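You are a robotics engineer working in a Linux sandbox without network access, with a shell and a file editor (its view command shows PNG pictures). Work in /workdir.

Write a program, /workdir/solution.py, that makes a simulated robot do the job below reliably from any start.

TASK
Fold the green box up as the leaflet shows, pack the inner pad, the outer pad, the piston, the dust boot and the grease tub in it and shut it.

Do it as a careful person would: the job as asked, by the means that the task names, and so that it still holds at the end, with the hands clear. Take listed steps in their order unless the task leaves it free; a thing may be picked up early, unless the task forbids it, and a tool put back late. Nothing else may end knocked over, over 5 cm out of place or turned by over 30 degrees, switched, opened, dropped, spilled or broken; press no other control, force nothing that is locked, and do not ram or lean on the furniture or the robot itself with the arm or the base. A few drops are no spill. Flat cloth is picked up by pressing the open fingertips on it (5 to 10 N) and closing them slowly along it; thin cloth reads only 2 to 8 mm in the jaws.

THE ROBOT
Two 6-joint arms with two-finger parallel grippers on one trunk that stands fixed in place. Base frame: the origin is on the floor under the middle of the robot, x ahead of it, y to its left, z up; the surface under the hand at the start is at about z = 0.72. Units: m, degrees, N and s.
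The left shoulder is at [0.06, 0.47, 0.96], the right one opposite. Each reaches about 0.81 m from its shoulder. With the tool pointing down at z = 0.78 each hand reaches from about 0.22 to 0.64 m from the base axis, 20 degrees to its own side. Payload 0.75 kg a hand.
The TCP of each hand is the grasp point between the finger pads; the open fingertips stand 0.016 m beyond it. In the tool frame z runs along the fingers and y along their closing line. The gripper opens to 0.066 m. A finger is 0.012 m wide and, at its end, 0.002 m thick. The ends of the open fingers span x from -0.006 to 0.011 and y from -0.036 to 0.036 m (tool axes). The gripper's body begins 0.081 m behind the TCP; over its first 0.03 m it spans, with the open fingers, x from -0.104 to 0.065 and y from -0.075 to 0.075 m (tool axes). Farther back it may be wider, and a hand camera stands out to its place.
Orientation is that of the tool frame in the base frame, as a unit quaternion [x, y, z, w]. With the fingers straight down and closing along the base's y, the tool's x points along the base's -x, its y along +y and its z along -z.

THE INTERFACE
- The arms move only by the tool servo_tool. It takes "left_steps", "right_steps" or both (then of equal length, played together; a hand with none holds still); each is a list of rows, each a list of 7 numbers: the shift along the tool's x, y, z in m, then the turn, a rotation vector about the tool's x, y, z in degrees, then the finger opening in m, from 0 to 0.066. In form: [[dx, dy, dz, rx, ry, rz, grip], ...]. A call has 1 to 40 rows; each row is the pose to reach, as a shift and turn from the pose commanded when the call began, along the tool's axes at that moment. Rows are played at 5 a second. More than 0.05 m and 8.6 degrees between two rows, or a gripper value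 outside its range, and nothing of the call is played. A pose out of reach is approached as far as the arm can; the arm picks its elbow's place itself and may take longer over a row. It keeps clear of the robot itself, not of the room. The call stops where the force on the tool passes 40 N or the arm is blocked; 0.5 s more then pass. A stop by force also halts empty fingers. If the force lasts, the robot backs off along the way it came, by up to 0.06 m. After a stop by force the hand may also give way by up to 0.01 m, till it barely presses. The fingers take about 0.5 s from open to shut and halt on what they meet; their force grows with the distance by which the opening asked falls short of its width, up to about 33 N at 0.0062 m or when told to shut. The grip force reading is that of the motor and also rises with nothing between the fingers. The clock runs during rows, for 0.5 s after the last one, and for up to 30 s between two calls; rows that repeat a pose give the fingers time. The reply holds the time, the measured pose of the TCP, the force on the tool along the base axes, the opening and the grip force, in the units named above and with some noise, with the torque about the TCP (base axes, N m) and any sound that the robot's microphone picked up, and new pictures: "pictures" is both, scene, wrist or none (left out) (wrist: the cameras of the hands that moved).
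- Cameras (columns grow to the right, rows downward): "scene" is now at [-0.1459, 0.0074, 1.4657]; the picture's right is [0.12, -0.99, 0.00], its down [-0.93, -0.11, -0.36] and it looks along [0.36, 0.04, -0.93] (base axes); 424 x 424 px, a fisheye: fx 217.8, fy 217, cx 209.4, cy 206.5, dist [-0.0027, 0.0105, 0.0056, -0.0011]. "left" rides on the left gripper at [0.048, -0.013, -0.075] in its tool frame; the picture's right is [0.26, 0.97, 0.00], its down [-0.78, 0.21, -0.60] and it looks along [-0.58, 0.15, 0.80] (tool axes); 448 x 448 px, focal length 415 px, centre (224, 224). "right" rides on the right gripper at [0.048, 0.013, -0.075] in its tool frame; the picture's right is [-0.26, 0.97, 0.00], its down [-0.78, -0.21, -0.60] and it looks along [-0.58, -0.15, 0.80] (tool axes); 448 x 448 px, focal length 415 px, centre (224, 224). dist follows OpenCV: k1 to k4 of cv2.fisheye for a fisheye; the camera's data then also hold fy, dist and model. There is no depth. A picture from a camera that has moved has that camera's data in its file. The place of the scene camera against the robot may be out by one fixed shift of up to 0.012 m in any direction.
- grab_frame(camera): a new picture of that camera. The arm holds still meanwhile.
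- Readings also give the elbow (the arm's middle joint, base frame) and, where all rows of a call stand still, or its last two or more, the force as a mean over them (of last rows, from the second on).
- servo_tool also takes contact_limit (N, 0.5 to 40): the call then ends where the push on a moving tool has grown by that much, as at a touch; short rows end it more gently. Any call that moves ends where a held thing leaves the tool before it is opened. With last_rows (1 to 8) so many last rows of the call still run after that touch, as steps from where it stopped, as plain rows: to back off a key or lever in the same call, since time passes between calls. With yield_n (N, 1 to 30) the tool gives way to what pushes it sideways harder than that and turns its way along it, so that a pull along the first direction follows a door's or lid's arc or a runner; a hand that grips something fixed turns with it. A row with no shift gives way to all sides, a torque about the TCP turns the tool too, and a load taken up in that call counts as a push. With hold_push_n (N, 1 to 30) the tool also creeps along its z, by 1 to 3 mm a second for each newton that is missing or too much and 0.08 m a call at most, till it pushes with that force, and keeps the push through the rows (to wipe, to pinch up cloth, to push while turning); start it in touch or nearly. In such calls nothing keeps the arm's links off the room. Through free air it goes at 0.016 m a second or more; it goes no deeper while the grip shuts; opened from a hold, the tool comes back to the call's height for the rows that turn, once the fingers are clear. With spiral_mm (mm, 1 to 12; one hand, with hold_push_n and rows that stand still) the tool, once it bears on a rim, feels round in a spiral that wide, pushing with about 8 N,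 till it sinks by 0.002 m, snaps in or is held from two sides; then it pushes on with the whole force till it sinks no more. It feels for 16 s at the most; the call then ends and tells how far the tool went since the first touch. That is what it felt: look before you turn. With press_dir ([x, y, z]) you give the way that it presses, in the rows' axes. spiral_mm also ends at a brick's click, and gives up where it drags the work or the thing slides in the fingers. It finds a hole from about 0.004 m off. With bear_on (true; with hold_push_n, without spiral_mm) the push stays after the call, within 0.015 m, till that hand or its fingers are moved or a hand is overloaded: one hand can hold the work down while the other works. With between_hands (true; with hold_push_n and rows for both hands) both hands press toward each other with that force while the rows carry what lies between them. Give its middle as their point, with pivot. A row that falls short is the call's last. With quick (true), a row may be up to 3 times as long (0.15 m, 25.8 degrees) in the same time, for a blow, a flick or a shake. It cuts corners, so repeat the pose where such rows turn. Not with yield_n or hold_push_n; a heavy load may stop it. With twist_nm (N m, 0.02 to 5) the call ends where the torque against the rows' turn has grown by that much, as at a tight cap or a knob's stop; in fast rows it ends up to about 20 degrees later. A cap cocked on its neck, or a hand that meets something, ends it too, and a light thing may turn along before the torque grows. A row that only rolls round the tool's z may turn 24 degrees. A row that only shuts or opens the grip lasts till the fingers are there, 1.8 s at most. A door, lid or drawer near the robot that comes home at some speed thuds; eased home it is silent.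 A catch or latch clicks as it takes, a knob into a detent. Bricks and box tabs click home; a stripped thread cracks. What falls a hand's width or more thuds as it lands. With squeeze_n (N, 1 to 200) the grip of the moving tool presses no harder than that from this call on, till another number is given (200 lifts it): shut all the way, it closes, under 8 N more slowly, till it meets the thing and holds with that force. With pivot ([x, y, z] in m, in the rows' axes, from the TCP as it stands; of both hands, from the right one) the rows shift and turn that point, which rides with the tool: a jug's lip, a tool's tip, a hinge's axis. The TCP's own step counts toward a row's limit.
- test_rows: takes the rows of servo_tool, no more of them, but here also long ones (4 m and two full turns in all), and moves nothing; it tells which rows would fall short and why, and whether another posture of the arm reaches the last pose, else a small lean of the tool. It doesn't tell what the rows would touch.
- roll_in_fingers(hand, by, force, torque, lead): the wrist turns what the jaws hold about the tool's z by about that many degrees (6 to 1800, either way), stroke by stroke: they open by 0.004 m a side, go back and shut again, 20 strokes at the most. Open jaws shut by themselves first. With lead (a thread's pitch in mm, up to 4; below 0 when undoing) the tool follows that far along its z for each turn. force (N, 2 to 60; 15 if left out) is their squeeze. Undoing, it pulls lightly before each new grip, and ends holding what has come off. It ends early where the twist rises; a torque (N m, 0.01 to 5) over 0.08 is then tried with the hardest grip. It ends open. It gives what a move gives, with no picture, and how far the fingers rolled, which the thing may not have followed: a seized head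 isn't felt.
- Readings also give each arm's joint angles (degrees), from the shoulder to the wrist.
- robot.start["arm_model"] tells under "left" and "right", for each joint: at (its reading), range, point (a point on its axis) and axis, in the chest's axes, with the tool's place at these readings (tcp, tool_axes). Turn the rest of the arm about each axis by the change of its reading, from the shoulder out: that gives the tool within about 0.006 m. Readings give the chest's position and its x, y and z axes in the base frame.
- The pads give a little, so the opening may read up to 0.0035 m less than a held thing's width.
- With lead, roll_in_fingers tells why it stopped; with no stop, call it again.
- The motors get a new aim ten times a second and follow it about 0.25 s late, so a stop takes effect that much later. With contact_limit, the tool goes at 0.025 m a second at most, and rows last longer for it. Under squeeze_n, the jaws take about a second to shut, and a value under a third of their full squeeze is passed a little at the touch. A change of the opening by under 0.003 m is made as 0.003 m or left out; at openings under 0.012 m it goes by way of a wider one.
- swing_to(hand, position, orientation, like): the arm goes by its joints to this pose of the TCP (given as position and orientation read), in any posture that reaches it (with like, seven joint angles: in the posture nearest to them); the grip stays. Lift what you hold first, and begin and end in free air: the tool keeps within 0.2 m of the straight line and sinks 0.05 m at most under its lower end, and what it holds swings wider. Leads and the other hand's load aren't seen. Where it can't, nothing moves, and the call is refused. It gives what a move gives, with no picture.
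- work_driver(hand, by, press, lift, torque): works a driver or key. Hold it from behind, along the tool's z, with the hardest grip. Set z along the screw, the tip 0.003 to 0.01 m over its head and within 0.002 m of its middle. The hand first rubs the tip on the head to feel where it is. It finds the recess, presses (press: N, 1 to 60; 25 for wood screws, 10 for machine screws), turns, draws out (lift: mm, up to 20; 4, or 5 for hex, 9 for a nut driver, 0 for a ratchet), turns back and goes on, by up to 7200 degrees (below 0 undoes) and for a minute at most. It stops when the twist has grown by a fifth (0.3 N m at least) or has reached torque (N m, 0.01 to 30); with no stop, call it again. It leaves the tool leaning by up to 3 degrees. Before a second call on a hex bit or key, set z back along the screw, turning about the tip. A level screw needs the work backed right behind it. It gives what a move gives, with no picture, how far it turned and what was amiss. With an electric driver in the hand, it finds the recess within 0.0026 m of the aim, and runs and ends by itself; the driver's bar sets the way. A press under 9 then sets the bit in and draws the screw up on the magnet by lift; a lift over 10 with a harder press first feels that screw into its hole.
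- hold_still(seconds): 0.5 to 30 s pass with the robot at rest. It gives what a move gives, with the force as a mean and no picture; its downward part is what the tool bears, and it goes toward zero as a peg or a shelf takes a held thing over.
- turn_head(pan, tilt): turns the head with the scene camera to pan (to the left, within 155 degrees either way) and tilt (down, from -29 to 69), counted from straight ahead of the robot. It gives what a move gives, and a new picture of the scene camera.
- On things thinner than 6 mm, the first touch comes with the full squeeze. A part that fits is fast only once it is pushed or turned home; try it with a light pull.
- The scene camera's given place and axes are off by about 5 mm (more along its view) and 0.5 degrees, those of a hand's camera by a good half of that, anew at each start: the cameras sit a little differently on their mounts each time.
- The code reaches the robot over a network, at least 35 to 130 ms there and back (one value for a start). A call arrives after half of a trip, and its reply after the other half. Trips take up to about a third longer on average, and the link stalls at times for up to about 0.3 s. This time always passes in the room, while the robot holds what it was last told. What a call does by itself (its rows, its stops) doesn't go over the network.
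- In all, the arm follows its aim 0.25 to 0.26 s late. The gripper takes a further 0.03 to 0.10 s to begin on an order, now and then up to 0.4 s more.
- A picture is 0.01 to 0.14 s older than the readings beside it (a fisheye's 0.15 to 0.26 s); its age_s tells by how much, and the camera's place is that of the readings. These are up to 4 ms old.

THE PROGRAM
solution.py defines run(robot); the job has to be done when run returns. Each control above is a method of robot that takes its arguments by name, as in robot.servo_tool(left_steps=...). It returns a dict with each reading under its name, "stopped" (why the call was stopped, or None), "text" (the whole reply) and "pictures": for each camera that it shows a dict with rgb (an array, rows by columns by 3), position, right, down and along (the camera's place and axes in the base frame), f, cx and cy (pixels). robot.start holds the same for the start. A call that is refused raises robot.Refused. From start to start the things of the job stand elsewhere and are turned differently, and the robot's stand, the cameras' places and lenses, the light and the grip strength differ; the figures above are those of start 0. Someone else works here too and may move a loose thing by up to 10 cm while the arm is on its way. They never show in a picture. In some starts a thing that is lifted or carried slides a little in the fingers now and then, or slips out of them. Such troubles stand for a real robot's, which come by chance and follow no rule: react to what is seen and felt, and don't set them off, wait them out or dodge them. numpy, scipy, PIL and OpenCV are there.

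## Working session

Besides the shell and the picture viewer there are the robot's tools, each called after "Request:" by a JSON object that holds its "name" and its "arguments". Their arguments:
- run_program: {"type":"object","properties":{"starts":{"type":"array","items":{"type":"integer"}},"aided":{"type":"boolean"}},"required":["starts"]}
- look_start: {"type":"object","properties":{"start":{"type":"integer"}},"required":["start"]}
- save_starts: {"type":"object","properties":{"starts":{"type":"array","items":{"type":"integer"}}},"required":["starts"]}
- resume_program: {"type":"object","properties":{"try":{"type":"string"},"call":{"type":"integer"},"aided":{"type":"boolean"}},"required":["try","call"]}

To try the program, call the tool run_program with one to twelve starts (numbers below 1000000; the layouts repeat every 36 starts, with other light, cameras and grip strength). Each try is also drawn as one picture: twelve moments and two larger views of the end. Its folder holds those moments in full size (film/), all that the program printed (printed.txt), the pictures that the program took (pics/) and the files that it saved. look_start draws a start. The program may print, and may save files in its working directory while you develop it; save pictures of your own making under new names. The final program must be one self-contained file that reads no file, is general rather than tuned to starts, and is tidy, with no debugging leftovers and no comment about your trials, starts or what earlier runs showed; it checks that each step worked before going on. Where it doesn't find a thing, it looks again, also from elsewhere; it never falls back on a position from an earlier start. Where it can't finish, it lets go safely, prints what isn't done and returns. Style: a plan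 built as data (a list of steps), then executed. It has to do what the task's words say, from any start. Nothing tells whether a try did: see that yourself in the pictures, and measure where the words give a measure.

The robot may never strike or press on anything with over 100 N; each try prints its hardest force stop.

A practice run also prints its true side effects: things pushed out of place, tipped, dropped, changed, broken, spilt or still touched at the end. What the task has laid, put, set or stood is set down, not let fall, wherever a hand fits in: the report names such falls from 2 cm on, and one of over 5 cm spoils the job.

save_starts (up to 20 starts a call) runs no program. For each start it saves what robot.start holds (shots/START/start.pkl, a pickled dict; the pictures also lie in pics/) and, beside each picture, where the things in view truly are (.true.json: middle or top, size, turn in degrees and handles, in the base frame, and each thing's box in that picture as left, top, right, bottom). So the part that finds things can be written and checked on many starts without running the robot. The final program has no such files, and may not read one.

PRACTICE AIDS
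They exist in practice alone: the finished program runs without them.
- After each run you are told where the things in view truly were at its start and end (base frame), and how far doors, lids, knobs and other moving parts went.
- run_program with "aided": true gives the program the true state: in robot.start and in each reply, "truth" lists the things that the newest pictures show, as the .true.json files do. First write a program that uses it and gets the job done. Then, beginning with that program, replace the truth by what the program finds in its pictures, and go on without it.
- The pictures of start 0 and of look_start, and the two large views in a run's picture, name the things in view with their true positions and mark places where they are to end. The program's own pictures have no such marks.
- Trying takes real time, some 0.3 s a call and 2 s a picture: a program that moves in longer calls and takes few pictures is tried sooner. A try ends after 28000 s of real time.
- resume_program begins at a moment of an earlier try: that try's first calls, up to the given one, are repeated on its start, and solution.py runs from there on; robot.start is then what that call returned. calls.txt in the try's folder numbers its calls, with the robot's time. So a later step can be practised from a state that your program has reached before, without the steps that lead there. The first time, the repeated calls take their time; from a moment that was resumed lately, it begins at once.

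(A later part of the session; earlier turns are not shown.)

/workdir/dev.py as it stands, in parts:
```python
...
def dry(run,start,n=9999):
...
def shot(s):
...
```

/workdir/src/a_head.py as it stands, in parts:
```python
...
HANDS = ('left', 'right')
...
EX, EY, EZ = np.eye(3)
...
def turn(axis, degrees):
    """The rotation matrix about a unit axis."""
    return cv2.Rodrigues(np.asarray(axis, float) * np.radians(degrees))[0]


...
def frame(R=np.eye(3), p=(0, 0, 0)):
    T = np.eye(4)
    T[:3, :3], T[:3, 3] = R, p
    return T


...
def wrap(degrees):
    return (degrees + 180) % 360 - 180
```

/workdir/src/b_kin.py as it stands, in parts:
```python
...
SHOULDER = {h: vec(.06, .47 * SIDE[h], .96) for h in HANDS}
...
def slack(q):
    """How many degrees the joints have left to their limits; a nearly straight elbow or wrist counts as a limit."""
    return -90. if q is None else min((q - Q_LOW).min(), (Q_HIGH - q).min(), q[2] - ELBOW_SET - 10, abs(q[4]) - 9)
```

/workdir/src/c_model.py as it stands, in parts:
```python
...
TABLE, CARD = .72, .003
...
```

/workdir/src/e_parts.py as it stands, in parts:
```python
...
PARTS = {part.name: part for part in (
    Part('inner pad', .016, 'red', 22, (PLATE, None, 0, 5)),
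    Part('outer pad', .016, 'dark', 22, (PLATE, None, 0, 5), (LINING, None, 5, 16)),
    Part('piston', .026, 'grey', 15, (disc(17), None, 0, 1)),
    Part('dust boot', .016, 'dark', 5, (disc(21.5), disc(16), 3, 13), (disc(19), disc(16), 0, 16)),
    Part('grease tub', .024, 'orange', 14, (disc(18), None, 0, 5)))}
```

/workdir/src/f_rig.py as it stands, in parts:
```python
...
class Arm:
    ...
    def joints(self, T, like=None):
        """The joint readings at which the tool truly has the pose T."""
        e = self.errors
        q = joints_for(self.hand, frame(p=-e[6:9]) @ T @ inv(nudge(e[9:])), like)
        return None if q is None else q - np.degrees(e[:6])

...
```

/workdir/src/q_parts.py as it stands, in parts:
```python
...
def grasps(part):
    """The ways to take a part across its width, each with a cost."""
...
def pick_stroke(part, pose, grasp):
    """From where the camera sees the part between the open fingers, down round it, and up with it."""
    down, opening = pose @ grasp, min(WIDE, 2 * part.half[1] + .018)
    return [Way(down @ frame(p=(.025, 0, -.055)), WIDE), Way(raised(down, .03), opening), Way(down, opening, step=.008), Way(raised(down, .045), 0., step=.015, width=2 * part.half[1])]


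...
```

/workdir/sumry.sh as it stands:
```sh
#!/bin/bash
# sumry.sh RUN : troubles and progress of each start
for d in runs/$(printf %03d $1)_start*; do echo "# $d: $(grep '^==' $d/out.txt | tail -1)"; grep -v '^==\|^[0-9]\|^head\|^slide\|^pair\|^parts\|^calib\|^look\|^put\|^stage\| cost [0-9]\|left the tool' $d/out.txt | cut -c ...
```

Request:
{"name": "run_program", "arguments": {"starts": [2,21,31,1,4,6,8,11,12,13,15,16], "aided": true}}

```text
start 2: the program ran to its end; ended at 868 s after 404 calls; force stops 0; side effects: none; picture: runs/072_start2/film.png
truly, at the start (base frame, m): green box middle [0.308, 0.183, 0.721], turned 51.0 degrees; inner pad middle [0.478, -0.069, 0.728], turned 57.0 degrees; green box inside top [0.306, 0.184, 0.723], turned 51.0 degrees; outer pad middle [0.608, 0.072, 0.728], turned 152.0 degrees; piston middle [0.592, -0.079, 0.733], turned -5.0 degrees; dust boot middle [0.515, -0.148, 0.728], turned -23.0 degrees; grease tub middle [0.533, 0.032, 0.732], turned -35.0 degrees; green box right side middle [0.388, 0.28, 0.721], turned to 0.0 degrees (shut 90.0, open 0.0); green box front wall middle [0.386, 0.119, 0.721], turned to -0.0 degrees (shut 90.0, open 0.0); green box right front ear middle [0.467, 0.214, 0.721], turned to -0.0 degrees (shut 90.0, open 0.0); green box wall top middle [0.407, 0.101, 0.721], turned to -0.0 degrees (shut 90.0, open 0.0); green box back wall middle [0.23, 0.247, 0.721], turned to -0.0 degrees (shut 90.0, open 0.0); green box inner wall middle [0.427, 0.084, 0.721], turned to -0.0 degrees (shut 90.0, open 0.0); green box right back ear middle [0.31, 0.343, 0.721], turned to 0.0 degrees (shut 90.0, open 0.0); green box left side middle [0.228, 0.086, 0.721], turned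 to 0.0 degrees (shut 90.0, open 0.0); green box left front ear middle [0.307, 0.021, 0.721], turned to -0.0 degrees (shut 90.0, open 0.0)
truly, at the end (base frame, m): green box middle [0.326, 0.073, 0.721], turned 0.0 degrees; inner pad middle [0.608, -0.279, 0.728], turned -45.0 degrees; green box inside top [0.326, 0.074, 0.723], turned 0.0 degrees; outer pad middle [0.608, 0.072, 0.728], turned 152.0 degrees; piston middle [0.592, -0.079, 0.733], turned -5.0 degrees; dust boot middle [0.537, -0.21, 0.728], turned 66.0 degrees; grease tub middle [0.4, 0.508, 0.732], turned 25.0 degrees; green box lid flap middle [0.325, 0.36, 0.722], turned to 0.3 degrees (shut 90.0, open 0.0); green box lid middle [0.325, 0.269, 0.721], turned to -0.0 degrees (shut 90.0, open 0.0); green box right lid wing middle [0.441, 0.272, 0.722], turned to 0.3 degrees (shut 90.0, open 0.0); leaflet middle [0.64, 0.36, 0.853], turned -56.0 degrees; green box back wall middle [0.326, 0.173, 0.721], turned to 0.0 degrees (shut 90.0, open 0.0)
truly, parts that move: green box right side turns from 90 (shut) to 0 (open) degrees: 0 at the start, 0 to 155 on the way, 89.8 at the end; green box front wall turns from 90 (shut) to 0 (open) degrees: -0 at the start, -0 to 0.1 on the way, 0 at the end; green box right front ear turns from 90 (shut) to 0 (open) degrees: -0 at the start, -57.5 to 172 on the way, 92.5 at the end; green box wall top turns from 90 (shut) to 0 (open) degrees: -0 at the start, -0.1 to 0.2 on the way, -0.1 at the end; green box back wall turns from 90 (shut) to 0 (open) degrees: -0 at the start, -0 to 0.1 on the way, 0 at the end; green box inner wall turns from 90 (shut) to 0 (open) degrees: -0 at the start, -0 to 0.1 on the way, 0 at the end; green box right back ear turns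 from 90 (shut) to 0 (open) degrees: 0 at the start, -57.5 to 166.4 on the way, 84.9 at the end; green box left side turns from 90 (shut) to 0 (open) degrees: 0 at the start, 0 to 156 on the way, 91.8 at the end
step 16

start 21: the program ran to its end; ended at 1614 s after 774 calls; force stops 0; side effects: none; picture: runs/072_start21/film.png
truly, at the start (base frame, m): green box middle [0.317, 0.207, 0.721], turned 55.0 degrees; inner pad middle [0.435, -0.105, 0.728], turned 59.0 degrees; green box inside top [0.316, 0.208, 0.723], turned 55.0 degrees; outer pad middle [0.472, 0.026, 0.728], turned 56.0 degrees; piston middle [0.339, -0.025, 0.733], turned 12.0 degrees; dust boot middle [0.626, 0.191, 0.728], turned 27.0 degrees; grease tub middle [0.652, 0.109, 0.732], turned -2.0 degrees; green box right side middle [0.388, 0.311, 0.721], turned to 0.0 degrees (shut 90.0, open 0.0); green box right back ear middle [0.306, 0.368, 0.721], turned to 0.0 degrees (shut 90.0, open 0.0); leaflet middle [0.513, 0.493, 0.853], turned -47.0 degrees; green box right front ear middle [0.473, 0.253, 0.721], turned to -0.0 degrees (shut 90.0, open 0.0); green box back wall middle [0.234, 0.265, 0.721], turned to -0.0 degrees (shut 90.0, open 0.0); green box left front ear middle [0.33, 0.046, 0.721], turned to -0.0 degrees (shut 90.0, open 0.0); green box front wall middle [0.4, 0.15, 0.721], turned to -0.0 degrees (shut 90.0, open 0.0); green box right lid wing middle [0.219, 0.416, 0.721], turned to 0.0 degrees (shut 90.0, open 0.0); green box wall top middle [0.423, 0.135, 0.721], turned to -0.0 degrees (shut 90.0, open 0.0)
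truly, at the end (base frame, m): green box middle [0.336, -0.009, 0.721], turned 0.0 degrees; inner pad middle [0.293, -0.022, 0.731], turned 0.0 degrees; green box inside top [0.336, -0.007, 0.723], turned 0.0 degrees; outer pad middle [0.303, 0.035, 0.731], turned -180.0 degrees; piston middle [0.407, 0.0, 0.736], turned 147.0 degrees; dust boot middle [0.626, 0.191, 0.728], turned 27.0 degrees; grease tub middle [0.652, 0.109, 0.732], turned -2.0 degrees; leaflet middle [0.513, 0.493, 0.853], turned -47.0 degrees; green box lid flap middle [0.338, 0.269, 0.739], turned to 59.8 degrees (shut 90.0, open 0.0); green box left lid wing middle [0.24, 0.191, 0.74], turned to 88.4 degrees (shut 90.0, open 0.0); green box right lid wing middle [0.434, 0.19, 0.74], turned to 91.9 degrees (shut 90.0, open 0.0); green box lid middle [0.337, 0.187, 0.722], turned to -0.0 degrees (shut 90.0, open 0.0)
truly, parts that move: green box right side turns from 90 (shut) to 0 (open) degrees: 0 at the start, 0 to 158.7 on the way, 90 at the end; green box right back ear turns from 90 (shut) to 0 (open) degrees: 0 at the start, -70.9 to 167.3 on the way, 85.2 at the end; green box right front ear turns from 90 (shut) to 0 (open) degrees: -0 at the start, -71 to 172 on the way, 89.6 at the end; green box back wall turns from 90 (shut) to 0 (open) degrees: -0 at the start, -0.1 to 0.6 on the way, 0 at the end; green box left front ear turns from 90 (shut) to 0 (open) degrees: -0 at the start, -64.4 to 172 on the way, 89.6 at the end; green box front wall turns from 90 (shut) to 0 (open) degrees: -0 at the start, -0.1 to 90.7 on the way, 89.5 at the end; green box right lid wing turns from 90 (shut) to 0 (open) degrees: 0 at the start, 0 to 155.2 on the way, 91.9 at the end; green box wall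 top turns from 90 (shut) to 0 (open) degrees: -0 at the start, -0.2 to 98.2 on the way, 79 at the end
step 23

start 31: the program ran to its end; ended at 1699 s after 758 calls; force stops 0; side effects: none; picture: runs/072_start31/film.png
truly, at the start (base frame, m): green box middle [0.312, 0.169, 0.721], turned 26.0 degrees; inner pad middle [0.517, -0.068, 0.728], turned 132.0 degrees; green box inside top [0.311, 0.171, 0.723], turned 26.0 degrees; outer pad middle [0.61, 0.105, 0.728], turned -16.0 degrees; piston middle [0.448, -0.086, 0.733], turned -106.0 degrees; dust boot middle [0.539, 0.022, 0.728], turned 14.0 degrees; grease tub middle [0.587, -0.034, 0.732], turned 7.0 degrees; green box right side middle [0.425, 0.225, 0.721], turned to 0.0 degrees (shut 90.0, open 0.0); green box right back ear middle [0.38, 0.315, 0.721], turned to 0.0 degrees (shut 90.0, open 0.0); green box right front ear middle [0.47, 0.133, 0.721], turned to -0.0 degrees (shut 90.0, open 0.0); green box back wall middle [0.267, 0.26, 0.721], turned to -0.0 degrees (shut 90.0, open 0.0); leaflet middle [0.609, 0.416, 0.853], turned -60.0 degrees; green box front wall middle [0.356, 0.079, 0.721], turned to -0.0 degrees (shut 90.0, open 0.0); green box right lid wing middle [0.327, 0.399, 0.721], turned to 0.0 degrees (shut 90.0, open 0.0); green box wall top middle [0.368, 0.054, 0.721], turned to -0.0 degrees (shut 90.0, open 0.0); green box inner wall middle [0.38, 0.03, 0.721], turned to 0.0 degrees (shut 90.0, open 0.0)
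truly, at the end (base frame, m): leaflet middle [0.609, 0.416, 0.853], turned -60.0 degrees
truly, parts that move: green box right side turns from 90 (shut) to 0 (open) degrees: 0 at the start, 0 to 151.7 on the way, 89.7 at the end; green box right back ear turns from 90 (shut) to 0 (open) degrees: 0 at the start, -46.3 to 172 on the way, 89.4 at the end; green box right front ear turns from 90 (shut) to 0 (open) degrees: -0 at the start, -46.4 to 172 on the way, 89.6 at the end; green box back wall turns from 90 (shut) to 0 (open) degrees: -0 at the start, -0.1 to 90.5 on the way, 87.4 at the end; green box front wall turns from 90 (shut) to 0 (open) degrees: -0 at the start, -0.1 to 90.6 on the way, 89.5 at the end; green box right lid wing turns from 90 (shut) to 0 (open) degrees: 0 at the start, 0 to 158.5 on the way, 93.5 at the end; green box wall top turns from 90 (shut) to 0 (open) degrees: -0 at the start, -0.1 to 98.1 on the way, 79.8 at the end; green box inner wall turns from 90 (shut) to 0 (open) degrees: 0 at the start, 0 to 110.1 on the way, 99.2 at the end
step 26

start 1: the program ran to its end; ended at 1384 s after 652 calls; force stops 3, the hardest at 40 N; side effects: none; picture: runs/072_start1/film.png
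truly, at the start (base frame, m): green box middle [0.312, 0.137, 0.721], turned 7.0 degrees; inner pad middle [0.307, -0.093, 0.728], turned 15.0 degrees; green box inside top [0.312, 0.138, 0.723], turned 7.0 degrees; outer pad middle [0.411, -0.19, 0.728], turned -22.0 degrees; piston middle [0.247, -0.187, 0.733], turned 21.0 degrees; dust boot middle [0.417, -0.11, 0.728], turned -74.0 degrees; grease tub middle [0.558, -0.164, 0.732], turned 153.0 degrees; green box right side middle [0.437, 0.151, 0.721], turned to 0.0 degrees (shut 90.0, open 0.0); green box right front ear middle [0.449, 0.049, 0.721], turned to -0.0 degrees (shut 90.0, open 0.0); green box front wall middle [0.324, 0.036, 0.721], turned to -0.0 degrees (shut 90.0, open 0.0); green box wall top middle [0.327, 0.009, 0.721], turned to -0.0 degrees (shut 90.0, open 0.0); green box inner wall middle [0.33, -0.017, 0.721], turned to -0.0 degrees (shut 90.0, open 0.0); green box right back ear middle [0.425, 0.251, 0.721], turned to 0.0 degrees (shut 90.0, open 0.0); green box back wall middle [0.301, 0.237, 0.721], turned to -0.0 degrees (shut 90.0, open 0.0); green box right lid wing middle [0.404, 0.348, 0.721], turned to 0.0 degrees (shut 90.0, open 0.0); leaflet middle [0.707, 0.08, 0.853], turned -89.0 degrees
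truly, at the end (base frame, m): new thermostat middle [0.318, -0.493, 0.745], turned -90.0 degrees; rusty thermostat middle [0.448, -0.493, 0.745], turned -90.0 degrees; coolant outlet middle [0.233, -0.323, 0.749], turned -90.0 degrees; scrap tray middle [0.328, -0.643, 0.735], turned -90.0 degrees; leaflet middle [0.687, -0.483, 0.853], turned -90.0 degrees
truly, parts that move: green box right side turns from 90 (shut) to 0 (open) degrees: 0 at the start, 0 to 159.3 on the way, 91.2 at the end; green box right front ear turns from 90 (shut) to 0 (open) degrees: -0 at the start, -73.4 to 172 on the way, 89.6 at the end; green box front wall turns from 90 (shut) to 0 (open) degrees: -0 at the start, -0.1 to 90.7 on the way, 89.5 at the end; green box wall top turns from 90 (shut) to 0 (open) degrees: -0 at the start, -0.1 to 98.8 on the way, 80.9 at the end; green box inner wall turns from 90 (shut) to 0 (open) degrees: -0 at the start, -0 to 110.4 on the way, 98.1 at the end; green box right back ear turns from 90 (shut) to 0 (open) degrees: 0 at the start, -73.3 to 172 on the way, 90.1 at the end; green box back wall turns from 90 (shut) to 0 (open) degrees: -0 at the start, -0.1 to 90.6 on the way, 87.4 at the end; green box right lid wing turns from 90 (shut) to 0 (open) degrees: 0 at the start, 0 to 162.9 on the way, 96.6 at the end
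step 26

start 4: the program ran to its end; ended at 1532 s after 756 calls; force stops 0; side effects: none; picture: runs/072_start4/film.png
truly, at the start (base frame, m): green box middle [0.426, 0.196, 0.721], turned 11.0 degrees; inner pad middle [0.515, -0.111, 0.728], turned 172.0 degrees; green box inside top [0.425, 0.197, 0.723], turned 11.0 degrees; outer pad middle [0.318, -0.064, 0.728], turned 14.0 degrees; piston middle [0.252, -0.163, 0.733], turned -134.0 degrees; dust boot middle [0.355, -0.134, 0.728], turned -7.0 degrees; grease tub middle [0.476, -0.038, 0.732], turned -131.0 degrees; coolant outlet middle [0.283, -0.273, 0.749], turned -90.0 degrees; green box left side middle [0.302, 0.172, 0.721], turned to 0.0 degrees (shut 90.0, open 0.0); green box front wall middle [0.445, 0.097, 0.721], turned to -0.0 degrees (shut 90.0, open 0.0); green box left front ear middle [0.322, 0.071, 0.721], turned to -0.0 degrees (shut 90.0, open 0.0); green box wall top middle [0.45, 0.07, 0.721], turned to -0.0 degrees (shut 90.0, open 0.0); green box back wall middle [0.406, 0.295, 0.721], turned to -0.0 degrees (shut 90.0, open 0.0); green box left back ear middle [0.283, 0.27, 0.721], turned to 0.0 degrees (shut 90.0, open 0.0); green box inner wall middle [0.455, 0.044, 0.721], turned to -0.0 degrees (shut 90.0, open 0.0); green box right side middle [0.549, 0.22, 0.721], turned to 0.0 degrees (shut 90.0, open 0.0)
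truly, at the end (base frame, m): green box middle [0.348, -0.016, 0.721], turned -1.0 degrees; new thermostat middle [0.368, -0.443, 0.745], turned -90.0 degrees; scrap tray middle [0.378, -0.593, 0.735], turned -90.0 degrees; rusty thermostat middle [0.498, -0.443, 0.745], turned -90.0 degrees; coolant outlet middle [0.283, -0.273, 0.749], turned -90.0 degrees
truly, parts that move: green box left side turns from 90 (shut) to 0 (open) degrees: 0 at the start, 0 to 151.6 on the way, 89.6 at the end; green box front wall turns from 90 (shut) to 0 (open) degrees: -0 at the start, -0.1 to 90.5 on the way, 89.5 at the end; green box left front ear turns from 90 (shut) to 0 (open) degrees: -0 at the start, -47.3 to 172 on the way, 89.6 at the end; green box wall top turns from 90 (shut) to 0 (open) degrees: -0 at the start, -0.1 to 98 on the way, 80.9 at the end; green box back wall turns from 90 (shut) to 0 (open) degrees: -0 at the start, -0.1 to 90.6 on the way, 87.4 at the end; green box left back ear turns from 90 (shut) to 0 (open) degrees: 0 at the start, -47.3 to 171.1 on the way, 89.4 at the end; green box inner wall turns from 90 (shut) to 0 (open) degrees: -0 at the start, -0 to 110.4 on the way, 98.2 at the end; green box right side turns from 90 (shut) to 0 (open) degrees: 0 at the start, 0 to 154.4 on the way, 89.7 at the end
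step 26

start 6: the program ran to its end; ended at 1340 s after 655 calls; force stops 1, the hardest at 40 N; side effects: none; picture: runs/072_start6/film.png
truly, at the start (base frame, m): green box middle [0.413, 0.103, 0.721], turned -24.0 degrees; inner pad middle [0.453, -0.157, 0.728], turned 179.0 degrees; green box inside top [0.413, 0.104, 0.723], turned -24.0 degrees; outer pad middle [0.665, -0.183, 0.728], turned -49.0 degrees; piston middle [0.263, -0.127, 0.733], turned 68.0 degrees; dust boot middle [0.464, -0.241, 0.728], turned 80.0 degrees; grease tub middle [0.327, -0.201, 0.732], turned 135.0 degrees; green box front wall middle [0.372, 0.011, 0.721], turned to -0.0 degrees (shut 90.0, open 0.0); green box wall top middle [0.361, -0.014, 0.721], turned to -0.0 degrees (shut 90.0, open 0.0); green box inner wall middle [0.35, -0.039, 0.721], turned to -0.0 degrees (shut 90.0, open 0.0); green box left front ear middle [0.256, 0.06, 0.721], turned to -0.0 degrees (shut 90.0, open 0.0); green box left side middle [0.298, 0.154, 0.721], turned to 0.0 degrees (shut 90.0, open 0.0); green box right front ear middle [0.486, -0.042, 0.721], turned to -0.0 degrees (shut 90.0, open 0.0); coolant outlet middle [0.283, -0.373, 0.749], turned -90.0 degrees; green box right side middle [0.527, 0.052, 0.721], turned to 0.0 degrees (shut 90.0, open 0.0); green box back wall middle [0.453, 0.195, 0.721], turned to -0.0 degrees (shut 90.0, open 0.0)
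truly, at the end (base frame, m): green box middle [0.34, -0.009, 0.721], turned 0.0 degrees; inner pad middle [0.304, -0.029, 0.731], turned 0.0 degrees; green box inside top [0.34, -0.007, 0.723], turned 0.0 degrees; outer pad middle [0.665, -0.183, 0.728], turned -49.0 degrees; piston middle [0.261, -0.228, 0.733], turned 73.0 degrees; dust boot middle [0.464, -0.241, 0.728], turned 80.0 degrees; grease tub middle [0.334, -0.238, 0.732], turned 135.0 degrees; new thermostat middle [0.368, -0.543, 0.745], turned -90.0 degrees; coolant outlet middle [0.283, -0.373, 0.749], turned -90.0 degrees; rusty thermostat middle [0.498, -0.543, 0.745], turned -90.0 degrees; green box lid flap middle [0.341, 0.269, 0.739], turned to 60.0 degrees (shut 90.0, open 0.0); scrap tray middle [0.378, -0.693, 0.735], turned -90.0 degrees; green box left lid wing middle [0.245, 0.191, 0.74], turned to 93.5 degrees (shut 90.0, open 0.0); green box right lid wing middle [0.437, 0.19, 0.74], turned to 93.7 degrees (shut 90.0, open 0.0); green box lid middle [0.341, 0.188, 0.721], turned to -0.0 degrees (shut 90.0, open 0.0)
truly, parts that move: green box front wall turns from 90 (shut) to 0 (open) degrees: -0 at the start, -0.1 to 90.6 on the way, 89.5 at the end; green box wall top turns from 90 (shut) to 0 (open) degrees: -0 at the start, -0.2 to 97.3 on the way, 79 at the end; green box inner wall turns from 90 (shut) to 0 (open) degrees: -0 at the start, -0 to 110.3 on the way, 100 at the end; green box left front ear turns from 90 (shut) to 0 (open) degrees: -0 at the start, -58.2 to 172 on the way, 89.6 at the end; green box left side turns from 90 (shut) to 0 (open) degrees: 0 at the start, 0 to 154.7 on the way, 90.3 at the end; green box right front ear turns from 90 (shut) to 0 (open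) degrees: -0 at the start, -51.1 to 172 on the way, 89.6 at the end; green box right side turns from 90 (shut) to 0 (open) degrees: 0 at the start, 0 to 153.1 on the way, 89.9 at the end; green box back wall turns from 90 (shut) to 0 (open) degrees: -0 at the start, -0.2 to 4.8 on the way, 0 at the end
step 21

start 8: the program ran to its end; ended at 1584 s after 761 calls; force stops 0; side effects: none; picture: runs/072_start8/film.png
truly, at the start (base frame, m): green box middle [0.376, 0.149, 0.721], turned -15.0 degrees; inner pad middle [0.301, -0.074, 0.728], turned 125.0 degrees; green box inside top [0.376, 0.151, 0.723], turned -15.0 degrees; outer pad middle [0.429, -0.065, 0.728], turned -3.0 degrees; piston middle [0.289, -0.168, 0.733], turned 142.0 degrees; dust boot middle [0.504, -0.163, 0.728], turned -83.0 degrees; grease tub middle [0.542, 0.014, 0.732], turned 107.0 degrees; green box back wall middle [0.403, 0.247, 0.721], turned to -0.0 degrees (shut 90.0, open 0.0); green box front wall middle [0.349, 0.052, 0.721], turned to -0.0 degrees (shut 90.0, open 0.0); green box right side middle [0.497, 0.116, 0.721], turned to 0.0 degrees (shut 90.0, open 0.0); green box left side middle [0.255, 0.183, 0.721], turned to 0.0 degrees (shut 90.0, open 0.0); green box wall top middle [0.342, 0.026, 0.721], turned to -0.0 degrees (shut 90.0, open 0.0); green box right back ear middle [0.523, 0.213, 0.721], turned to 0.0 degrees (shut 90.0, open 0.0); green box left back ear middle [0.281, 0.28, 0.721], turned to 0.0 degrees (shut 90.0, open 0.0); green box right front ear middle [0.469, 0.017, 0.721], turned to -0.0 degrees (shut 90.0, open 0.0); green box inner wall middle [0.334, 0.0, 0.721], turned to -0.0 degrees (shut 90.0, open 0.0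)
truly, at the end (base frame, m): new thermostat middle [0.368, -0.443, 0.745], turned -90.0 degrees; scrap tray middle [0.378, -0.593, 0.735], turned -90.0 degrees; rusty thermostat middle [0.514, -0.438, 0.745], turned -88.0 degrees; coolant outlet middle [0.283, -0.273, 0.749], turned -90.0 degrees
truly, parts that move: green box back wall turns from 90 (shut) to 0 (open) degrees: -0 at the start, -0.1 to 90.6 on the way, 87.4 at the end; green box front wall turns from 90 (shut) to 0 (open) degrees: -0 at the start, -0.1 to 90.7 on the way, 89.5 at the end; green box right side turns from 90 (shut) to 0 (open) degrees: 0 at the start, 0 to 159.2 on the way, 89.8 at the end; green box left side turns from 90 (shut) to 0 (open) degrees: 0 at the start, 0 to 157.1 on the way, 89.9 at the end; green box wall top turns from 90 (shut) to 0 (open) degrees: -0 at the start, -0.2 to 98.2 on the way, 79.2 at the end; green box right back ear turns from 90 (shut) to 0 (open) degrees: 0 at the start, -72.9 to 172 on the way, 90.2 at the end; green box left back ear turns from 90 (shut) to 0 (open) degrees: 0 at the start, -66.3 to 172 on the way, 89.4 at the end; green box right front ear turns from 90 (shut) to 0 (open) degrees: -0 at the start, -72.9 to 170.3 on the way, 89.6 at the end
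step 26

start 11: the program ran to its end; ended at 1568 s after 719 calls; force stops 2, the hardest at 40 N; side effects: none; picture: runs/072_start11/film.png
truly, at the start (base frame, m): green box middle [0.393, 0.074, 0.721], turned -15.0 degrees; inner pad middle [0.276, -0.194, 0.728], turned 72.0 degrees; green box inside top [0.394, 0.076, 0.723], turned -15.0 degrees; outer pad middle [0.385, -0.158, 0.728], turned 149.0 degrees; piston middle [0.548, -0.104, 0.733], turned -109.0 degrees; dust boot middle [0.388, -0.247, 0.728], turned -16.0 degrees; grease tub middle [0.543, -0.228, 0.732], turned 165.0 degrees; coolant outlet middle [0.283, -0.373, 0.749], turned -90.0 degrees; green box left side middle [0.272, 0.106, 0.721], turned to 0.0 degrees (shut 90.0, open 0.0); green box inner wall middle [0.353, -0.076, 0.721], turned to -0.0 degrees (shut 90.0, open 0.0); green box right front ear middle [0.488, -0.057, 0.721], turned to -0.0 degrees (shut 90.0, open 0.0); green box back wall middle [0.419, 0.171, 0.721], turned to -0.0 degrees (shut 90.0, open 0.0); green box front wall middle [0.367, -0.024, 0.721], turned to -0.0 degrees (shut 90.0, open 0.0); green box left back ear middle [0.298, 0.203, 0.721], turned to 0.0 degrees (shut 90.0, open 0.0); green box left front ear middle [0.246, 0.007, 0.721], turned to -0.0 degrees (shut 90.0, open 0.0); green box wall top middle [0.36, -0.05, 0.721], turned to -0.0 degrees (shut 90.0, open 0.0)
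truly, at the end (base frame, m): new thermostat middle [0.368, -0.543, 0.745], turned -90.0 degrees; coolant outlet middle [0.283, -0.373, 0.749], turned -90.0 degrees; rusty thermostat middle [0.498, -0.543, 0.745], turned -90.0 degrees; scrap tray middle [0.378, -0.693, 0.735], turned -90.0 degrees
truly, parts that move: green box left side turns from 90 (shut) to 0 (open) degrees: 0 at the start, 0 to 158.6 on the way, 90 at the end; green box inner wall turns from 90 (shut) to 0 (open) degrees: -0 at the start, -0 to 110.5 on the way, 98.4 at the end; green box right front ear turns from 90 (shut) to 0 (open) degrees: -0 at the start, -37 to 172 on the way, 89.6 at the end; green box back wall turns from 90 (shut) to 0 (open) degrees: -0 at the start, -0.1 to 90.6 on the way, 87.4 at the end; green box front wall turns from 90 (shut) to 0 (open) degrees: -0 at the start, -0.1 to 90.6 on the way, 89.5 at the end; green box left back ear turns from 90 (shut) to 0 (open) degrees: 0 at the start, -71.4 to 172 on the way, 89.4 at the end; green box left front ear turns from 90 (shut) to 0 (open) degrees: -0 at the start, -71.4 to 171.9 on the way, 89.6 at the end; green box wall top turns from 90 (shut) to 0 (open) degrees: -0 at the start, -0.3 to 97.8 on the way, 80.6 at the end
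step 26

start 12: the program ran to its end; ended at 1687 s after 782 calls; force stops 2, the hardest at 40 N; side effects: none; picture: runs/072_start12/film.png
truly, at the start (base frame, m): green box middle [0.435, 0.165, 0.721], turned 20.0 degrees; inner pad middle [0.41, -0.148, 0.728], turned -89.0 degrees; green box inside top [0.435, 0.167, 0.723], turned 20.0 degrees; outer pad middle [0.336, -0.201, 0.728], turned -106.0 degrees; piston middle [0.267, -0.22, 0.733], turned -47.0 degrees; dust boot middle [0.509, -0.085, 0.728], turned -169.0 degrees; grease tub middle [0.575, -0.176, 0.732], turned 50.0 degrees; green box left side middle [0.317, 0.122, 0.721], turned to 0.0 degrees (shut 90.0, open 0.0); green box front wall middle [0.47, 0.071, 0.721], turned to -0.0 degrees (shut 90.0, open 0.0); green box back wall middle [0.401, 0.26, 0.721], turned to -0.0 degrees (shut 90.0, open 0.0); green box left front ear middle [0.352, 0.026, 0.721], turned to -0.0 degrees (shut 90.0, open 0.0); green box wall top middle [0.479, 0.045, 0.721], turned to -0.0 degrees (shut 90.0, open 0.0); green box left back ear middle [0.283, 0.217, 0.721], turned to 0.0 degrees (shut 90.0, open 0.0); green box inner wall middle [0.488, 0.02, 0.721], turned to -0.0 degrees (shut 90.0, open 0.0); green box right side middle [0.553, 0.208, 0.721], turned to 0.0 degrees (shut 90.0, open 0.0); coolant outlet middle [0.283, -0.323, 0.749], turned -90.0 degrees
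truly, at the end (base frame, m): new thermostat middle [0.368, -0.493, 0.745], turned -90.0 degrees; coolant outlet middle [0.283, -0.323, 0.749], turned -90.0 degrees; rusty thermostat middle [0.498, -0.493, 0.745], turned -90.0 degrees; scrap tray middle [0.378, -0.643, 0.735], turned -90.0 degrees
truly, parts that move: green box left side turns from 90 (shut) to 0 (open) degrees: 0 at the start, 0 to 158.5 on the way, 91.2 at the end; green box front wall turns from 90 (shut) to 0 (open) degrees: -0 at the start, -0.1 to 90.6 on the way, 89.5 at the end; green box back wall turns from 90 (shut) to 0 (open) degrees: -0 at the start, -0.2 to 90.6 on the way, 87.3 at the end; green box left front ear turns from 90 (shut) to 0 (open) degrees: -0 at the start, -71 to 172 on the way, 89.6 at the end; green box wall top turns from 90 (shut) to 0 (open) degrees: -0 at the start, -0.1 to 98.4 on the way, 80.1 at the end; green box left back ear turns from 90 (shut) to 0 (open) degrees: 0 at the start, -70.9 to 172 on the way, 89.5 at the end; green box inner wall turns from 90 (shut) to 0 (open) degrees: -0 at the start, -0 to 111.2 on the way, 98.9 at the end; green box right side turns from 90 (shut) to 0 (open) degrees: 0 at the start, 0 to 158.7 on the way, 89.9 at the end
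step 26

start 13: the program ran to its end; ended at 1598 s after 751 calls; force stops 0; side effects: none; picture: runs/072_start13/film.png
truly, at the start (base frame, m): green box middle [0.347, 0.206, 0.721], turned 12.0 degrees; inner pad middle [0.598, -0.143, 0.728], turned -5.0 degrees; green box inside top [0.347, 0.208, 0.723], turned 12.0 degrees; outer pad middle [0.453, -0.072, 0.728], turned -172.0 degrees; piston middle [0.295, -0.06, 0.733], turned 160.0 degrees; dust boot middle [0.348, -0.141, 0.728], turned -97.0 degrees; grease tub middle [0.558, 0.074, 0.732], turned 170.0 degrees; green box front wall middle [0.368, 0.108, 0.721], turned to -0.0 degrees (shut 90.0, open 0.0); green box wall top middle [0.374, 0.081, 0.721], turned to -0.0 degrees (shut 90.0, open 0.0); green box inner wall middle [0.379, 0.055, 0.721], turned to -0.0 degrees (shut 90.0, open 0.0); green box left front ear middle [0.245, 0.08, 0.721], turned to -0.0 degrees (shut 90.0, open 0.0); green box left side middle [0.224, 0.18, 0.721], turned to 0.0 degrees (shut 90.0, open 0.0); coolant outlet middle [0.283, -0.273, 0.749], turned -90.0 degrees; green box right front ear middle [0.491, 0.132, 0.721], turned to -0.0 degrees (shut 90.0, open 0.0); green box back wall middle [0.326, 0.305, 0.721], turned to -0.0 degrees (shut 90.0, open 0.0); green box right side middle [0.47, 0.232, 0.721], turned to 0.0 degrees (shut 90.0, open 0.0)
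truly, at the end (base frame, m): green box middle [0.338, -0.022, 0.721], turned -1.0 degrees; new thermostat middle [0.368, -0.443, 0.745], turned -90.0 degrees; scrap tray middle [0.378, -0.593, 0.735], turned -90.0 degrees; rusty thermostat middle [0.498, -0.443, 0.745], turned -90.0 degrees; coolant outlet middle [0.283, -0.273, 0.749], turned -90.0 degrees
truly, parts that move: green box front wall turns from 90 (shut) to 0 (open) degrees: -0 at the start, -0.1 to 90.5 on the way, 89.5 at the end; green box wall top turns from 90 (shut) to 0 (open) degrees: -0 at the start, -0.2 to 98.7 on the way, 79.9 at the end; green box inner wall turns from 90 (shut) to 0 (open) degrees: -0 at the start, -0 to 110.1 on the way, 99.1 at the end; green box left front ear turns from 90 (shut) to 0 (open) degrees: -0 at the start, -69.4 to 172 on the way, 89.6 at the end; green box left side turns from 90 (shut) to 0 (open) degrees: 0 at the start, 0 to 158 on the way, 91.4 at the end; green box right front ear turns from 90 (shut) to 0 (open) degrees: -0 at the start, -70.6 to 172 on the way, 89.6 at the end; green box back wall turns from 90 (shut) to 0 (open) degrees: -0 at the start, -0.1 to 90.6 on the way, 87.3 at the end; green box right side turns from 90 (shut) to 0 (open) degrees: 0 at the start, 0 to 158.6 on the way, 90.5 at the end
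step 26

start 15: the program ran to its end; ended at 107 s after 44 calls; force stops 0; side effects: none; picture: runs/072_start15/film.png
truly, at the start (base frame, m): green box middle [0.382, 0.156, 0.721], turned -31.0 degrees; inner pad middle [0.57, -0.019, 0.728], turned -23.0 degrees; green box inside top [0.383, 0.157, 0.723], turned -31.0 degrees; outer pad middle [0.567, -0.122, 0.728], turned 74.0 degrees; piston middle [0.488, -0.103, 0.733], turned -86.0 degrees; dust boot middle [0.37, -0.134, 0.728], turned -113.0 degrees; grease tub middle [0.26, -0.033, 0.732], turned 173.0 degrees; green box back wall middle [0.433, 0.242, 0.721], turned to -0.0 degrees (shut 90.0, open 0.0); green box left side middle [0.274, 0.22, 0.721], turned to 0.0 degrees (shut 90.0, open 0.0); green box left back ear middle [0.326, 0.306, 0.721], turned to 0.0 degrees (shut 90.0, open 0.0); green box front wall middle [0.33, 0.069, 0.721], turned to -0.0 degrees (shut 90.0, open 0.0); green box right side middle [0.49, 0.091, 0.721], turned to 0.0 degrees (shut 90.0, open 0.0); green box wall top middle [0.316, 0.046, 0.721], turned to -0.0 degrees (shut 90.0, open 0.0); coolant outlet middle [0.283, -0.273, 0.749], turned -90.0 degrees; green box left front ear middle [0.221, 0.133, 0.721], turned to -0.0 degrees (shut 90.0, open 0.0); green box right back ear middle [0.541, 0.178, 0.721], turned to 0.0 degrees (shut 90.0, open 0.0)
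truly, at the end (base frame, m): green box middle [0.382, 0.156, 0.721], turned -31.0 degrees; inner pad middle [0.57, -0.019, 0.728], turned -23.0 degrees; green box inside top [0.383, 0.157, 0.723], turned -31.0 degrees; outer pad middle [0.567, -0.122, 0.728], turned 74.0 degrees; piston middle [0.488, -0.103, 0.733], turned -86.0 degrees; dust boot middle [0.37, -0.134, 0.728], turned -113.0 degrees; grease tub middle [0.26, -0.033, 0.732], turned 173.0 degrees; new thermostat middle [0.368, -0.443, 0.745], turned -90.0 degrees; gold flange nut middle [0.278, -0.453, 0.725], turned -61.0 degrees; gold flange nut middle [0.278, -0.403, 0.725], turned -61.0 degrees; green box left lid wing middle [0.385, 0.386, 0.721], turned to 0.0 degrees (shut 90.0, open 0.0); scrap tray middle [0.378, -0.593, 0.735], turned -90.0 degrees; rusty thermostat middle [0.498, -0.443, 0.745], turned -90.0 degrees; green box left back ear middle [0.326, 0.306, 0.721], turned to 0.0 degrees (shut 90.0, open 0.0); coolant outlet middle [0.283, -0.273, 0.749], turned -90.0 degrees; green box lid flap middle [0.529, 0.403, 0.721], turned to 0.0 degrees (shut 90.0, open 0.0)
truly, parts that move: green box back wall turns from 90 (shut) to 0 (open) degrees: -0 at the start, -0 to -0 on the way, -0 at the end; green box left side turns from 90 (shut) to 0 (open) degrees: 0 at the start, 0 to 0 on the way, 0 at the end; green box left back ear turns from 90 (shut) to 0 (open) degrees: 0 at the start, 0 to 0 on the way, 0 at the end; green box front wall turns from 90 (shut) to 0 (open) degrees: -0 at the start, -0 to -0 on the way, -0 at the end; green box right side turns from 90 (shut) to 0 (open) degrees: 0 at the start, 0 to 0 on the way, 0 at the end; green box wall top turns from 90 (shut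) to 0 (open) degrees: -0 at the start, -0 to -0 on the way, -0 at the end; green box left front ear turns from 90 (shut) to 0 (open) degrees: -0 at the start, -0 to -0 on the way, -0 at the end; green box right back ear turns from 90 (shut) to 0 (open) degrees: 0 at the start, 0 to 0 on the way, 0 at the end
step 3

start 16: the program ran to its end; ended at 1570 s after 686 calls; force stops 3, the hardest at 40 N; side effects: none; picture: runs/072_start16/film.png
truly, at the start (base frame, m): green box middle [0.396, 0.156, 0.721], turned 23.0 degrees; inner pad middle [0.329, -0.075, 0.728], turned -90.0 degrees; green box inside top [0.395, 0.158, 0.723], turned 23.0 degrees; outer pad middle [0.554, -0.136, 0.728], turned -56.0 degrees; piston middle [0.266, -0.084, 0.733], turned -75.0 degrees; dust boot middle [0.461, -0.078, 0.728], turned -53.0 degrees; grease tub middle [0.565, -0.031, 0.732], turned -68.0 degrees; green box back wall middle [0.357, 0.249, 0.721], turned to -0.0 degrees (shut 90.0, open 0.0); green box left back ear middle [0.241, 0.199, 0.721], turned to 0.0 degrees (shut 90.0, open 0.0); green box left side middle [0.28, 0.107, 0.721], turned to 0.0 degrees (shut 90.0, open 0.0); green box right back ear middle [0.472, 0.297, 0.721], turned to 0.0 degrees (shut 90.0, open 0.0); green box lid middle [0.319, 0.337, 0.721], turned to 0.0 degrees (shut 90.0, open 0.0); green box right side middle [0.512, 0.205, 0.721], turned to 0.0 degrees (shut 90.0, open 0.0); green box front wall middle [0.435, 0.063, 0.721], turned to -0.0 degrees (shut 90.0, open 0.0); green box wall top middle [0.446, 0.038, 0.721], turned to -0.0 degrees (shut 90.0, open 0.0); green box right lid wing middle [0.424, 0.384, 0.721], turned to 0.0 degrees (shut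 90.0, open 0.0)
truly, at the end (base frame, m): green box middle [0.321, 0.053, 0.721], turned -2.0 degrees; inner pad middle [0.535, -0.249, 0.728], turned -106.0 degrees; green box inside top [0.321, 0.055, 0.723], turned -2.0 degrees; outer pad middle [0.535, -0.36, 0.728], turned 29.0 degrees; piston middle [0.435, -0.405, 0.733], turned -105.0 degrees; dust boot middle [0.574, -0.444, 0.728], turned 32.0 degrees; grease tub middle [0.574, -0.037, 0.732], turned -57.0 degrees; new thermostat middle [0.368, -0.443, 0.745], turned -90.0 degrees; scrap tray middle [0.378, -0.593, 0.735], turned -90.0 degrees; green box lid flap middle [0.333, 0.34, 0.722], turned to 0.2 degrees (shut 90.0, open 0.0); rusty thermostat middle [0.498, -0.443, 0.745], turned -90.0 degrees; coolant outlet middle [0.283, -0.273, 0.749], turned -90.0 degrees; green box lid middle [0.329, 0.249, 0.722], turned to -0.2 degrees (shut 90.0, open 0.0); green box right lid wing middle [0.445, 0.247, 0.722], turned to 0.2 degrees (shut 90.0, open 0.0)
truly, parts that move: green box back wall turns from 90 (shut) to 0 (open) degrees: -0 at the start, -0.1 to 11.2 on the way, 0.1 at the end; green box left back ear turns from 90 (shut) to 0 (open) degrees: 0 at the start, -68 to 172 on the way, 87.8 at the end; green box left side turns from 90 (shut) to 0 (open) degrees: 0 at the start, 0 to 157.6 on the way, 91.7 at the end; green box right back ear turns from 90 (shut) to 0 (open) degrees: 0 at the start, -72.7 to 172 on the way, 90.9 at the end; green box lid turns from 90 (shut) to 0 (open) degrees: 0 at the start, -0.5 to 0.1 on the way, -0.2 at the end; green box right side turns from 90 (shut) to 0 (open) degrees: 0 at the start, 0 to 159.2 on the way, 91.8 at the end; green box front wall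 turns from 90 (shut) to 0 (open) degrees: -0 at the start, -0.1 to 90.7 on the way, 52.4 at the end; green box wall top turns from 90 (shut) to 0 (open) degrees: -0 at the start, -0.2 to 59.8 on the way, 33.8 at the end
step 16
```

```bash
cd /workdir; ./sumry.sh 72
```

```text
# runs/072_start1: == 25 shut the lid | call 609 t 1271
      1 stopped: stopped in row 10 (left hand): the force on the tool passed its limit at 40 N 
      1 stopped: stopped in row 1 (left hand): the force on the tool passed its limit at 40 N 
      1 stopped: stopped in row 22 (left hand): the force on the tool passed its limit at 40 N 
# runs/072_start11: == 25 shut the lid | call 668 t 1432
      1 stopped: stopped in row 7 (right hand): the force on the tool passed its limit at 40 N 
      1 fold the front wall up and roll the inner wall over: the inner wall has sprung back
      1 stopped: stopped in row 32 (right hand): the force on the tool passed its limit at 40 N 
      1 fold the front wall up and roll the inner wall over: the inner wall has sprung back
# runs/072_start12: == 25 shut the lid | call 776 t 1678
      1 stopped: stopped in row 39 (right hand): the force on the tool passed its limit at 40 N 
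      1 fold the front wall up and roll the inner wall over: the inner wall has sprung back
      1 stopped: stopped in row 11 (left hand): the force on the tool passed its limit at 40 N 
      1 shut the lid: the lid does not stand as it should
# runs/072_start13: == 25 shut the lid | call 706 t 1484
# runs/072_start15: == 3 clear the inner pad out of the way | call 42 t 104
      6 clear the inner pad out of the way: no hand can move the inner pad
      1 GAVE UP
# runs/072_start16: == 16 fold the front wall up and roll the inner wall over | call 636 t 1440
      1 fold the front wall up and roll the inner wall over: the inner wall has sprung back
      1 stopped: stopped in row 4 (right hand): the force on the tool passed its limit at 40 N 
      1 stopped: stopped in row 6 (right hand): the force on the tool passed its limit at 40 N 
      1 stopped: stopped in row 3 (right hand): the force on the tool passed its limit at 40 N 
      5 fold the front wall up and roll the inner wall over: the inner wall has sprung back
      1 GAVE UP
# runs/072_start2: == 16 fold the front wall up and roll the inner wall over | call 401 t 861
      1 fold the front wall up and roll the inner wall over: the right hand cannot get at the inner wall
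      3 fold the front wall up and roll the inner wall over: no way for both hands
      1 fold the front wall up and roll the inner wall over: the right hand cannot get at the inner wall
      1 fold the front wall up and roll the inner wall over: no way for both hands
      1 GAVE UP
# runs/072_start21: == 23 pack the dust boot | call 762 t 1582
      6 pack the dust boot: the dust boot is not where it was
      1 GAVE UP
# runs/072_start31: == 25 shut the lid | call 712 t 1580
      1 pack the grease tub: the grease tub is not where it was
# runs/072_start4: == 25 shut the lid | call 710 t 1414
      1 clear the grease tub out of the way: the grease tub is not where it was
# runs/072_start6: == 21 pack the outer pad | call 651 t 1333
      1 clear the inner pad out of the way: the inner pad is not between the fingers
      1 stopped: stopped in row 10 (left hand): the force on the tool passed its limit at 40 N 
      6 pack the outer pad: no hand can move the outer pad
      1 GAVE UP
# runs/072_start8: == 25 shut the lid | call 716 t 1471
```

```bash
cd /workdir && ls shots | tr '\n' ' '; cat > /tmp/g1.py <<'E'
import sys; sys.path.insert(0,'/workdir')
from dev import *
rig,room=dry(72,15)
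for s in sorted(map(int,os.listdir('shots'))):
    if s>35: continue
    V,T=shot(s); out=[]
    for name,part in PARTS.items():
        if name not in T: out.append(name+'?'); continue
        t=T[name]; c=np.array(t['centre'])+(.006,0,0); pose=frame(turn(EZ,t['yaw']),(c[0],c[1],TABLE))
        d={h:np.linalg.norm((c-SHOULDER[h])[:2]) for h in HANDS}
        if min(d.values())<.6: continue
        best=(np.inf,)
        for h in HANDS:
            if d[h]>.8: continue
            for cost,g in sorted(grasps(part),key=lambda o:o[0]):
                if cost>=best[0]: break
                sl=min(slack(rig.arm[h].joints(w.pose)) for w in pick_stroke(part,pose,g))
                if sl>3.5: best=min(best,(cost+3*max(0,1-sl/14),h))
        h=min(d,key=d.get); r=(c-SHOULDER[h]); a=abs(wrap(2*(t['yaw']-np.degrees(np.arctan2(r[1],r[0]))))/2)
        out.append('%s d%.2f%s c%.1f'%(name.split()[-1],d[h],'' if part.round else ' a%.0f'%a,best[0]))
    print(s,' | '.join(out),flush=True)
E
python3 /tmp/g1.py
```

```text
0 1 10 11 12 13 14 15 16 17 18 19 2 20 21 22 23 24 25 26 27 28 29 3 30 31 32 33 34 35 4 5 6 7 8 9 0 pad d0.63 a44 c3.0
1 
2 pad d0.68 a8 c3.9 | piston d0.67 c2.9 | tub d0.65 c2.5
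3 tub d0.65 c2.2
4 tub d0.60 c1.3
5 tub d0.63 c1.9
6 pad d0.68 a74 cinf
7 boot d0.61 c1.3 | tub d0.64 c1.9
8 tub d0.67 c3.4
9 boot d0.63 c1.9 | tub d0.64 c2.1
10 boot d0.65 c2.7
11 piston d0.61 c1.3
12 
13 pad d0.63 a36 c2.7 | tub d0.64 c2.2
14 tub d0.62 c1.7
15 pad d0.69 a64 cinf | pad d0.62 a40 c2.3
16 pad d0.60 a90 c3.0 | tub d0.67 c3.4
17 boot d0.60 c1.3
18 tub d0.64 c2.1
19 
20 piston d0.63 c1.9
21 pad d0.61 a77 c3.3 | boot d0.64 c2.3 | tub d0.70 c4.9
22 
23 boot d0.67 c3.7
24 boot d0.66 c2.8
25 pad d0.65 a52 c5.1
26 piston d0.62 c1.6 | tub d0.67 c3.0
27 pad d0.66 a80 cinf
28 piston d0.62 c1.3
29 pad d0.69 a25 c4.8 | boot d0.63 c1.9
30 tub d0.67 c3.0
31 pad d0.61 a89 c6.9 | pad d0.67 a17 c3.4 | boot d0.66 c3.0 | tub d0.69 c4.1
32 boot d0.61 c1.3 | tub d0.67 c3.2
33 pad d0.66 a27 c3.6
34 tub d0.66 c2.9
35 tub d0.64 c2.4
```

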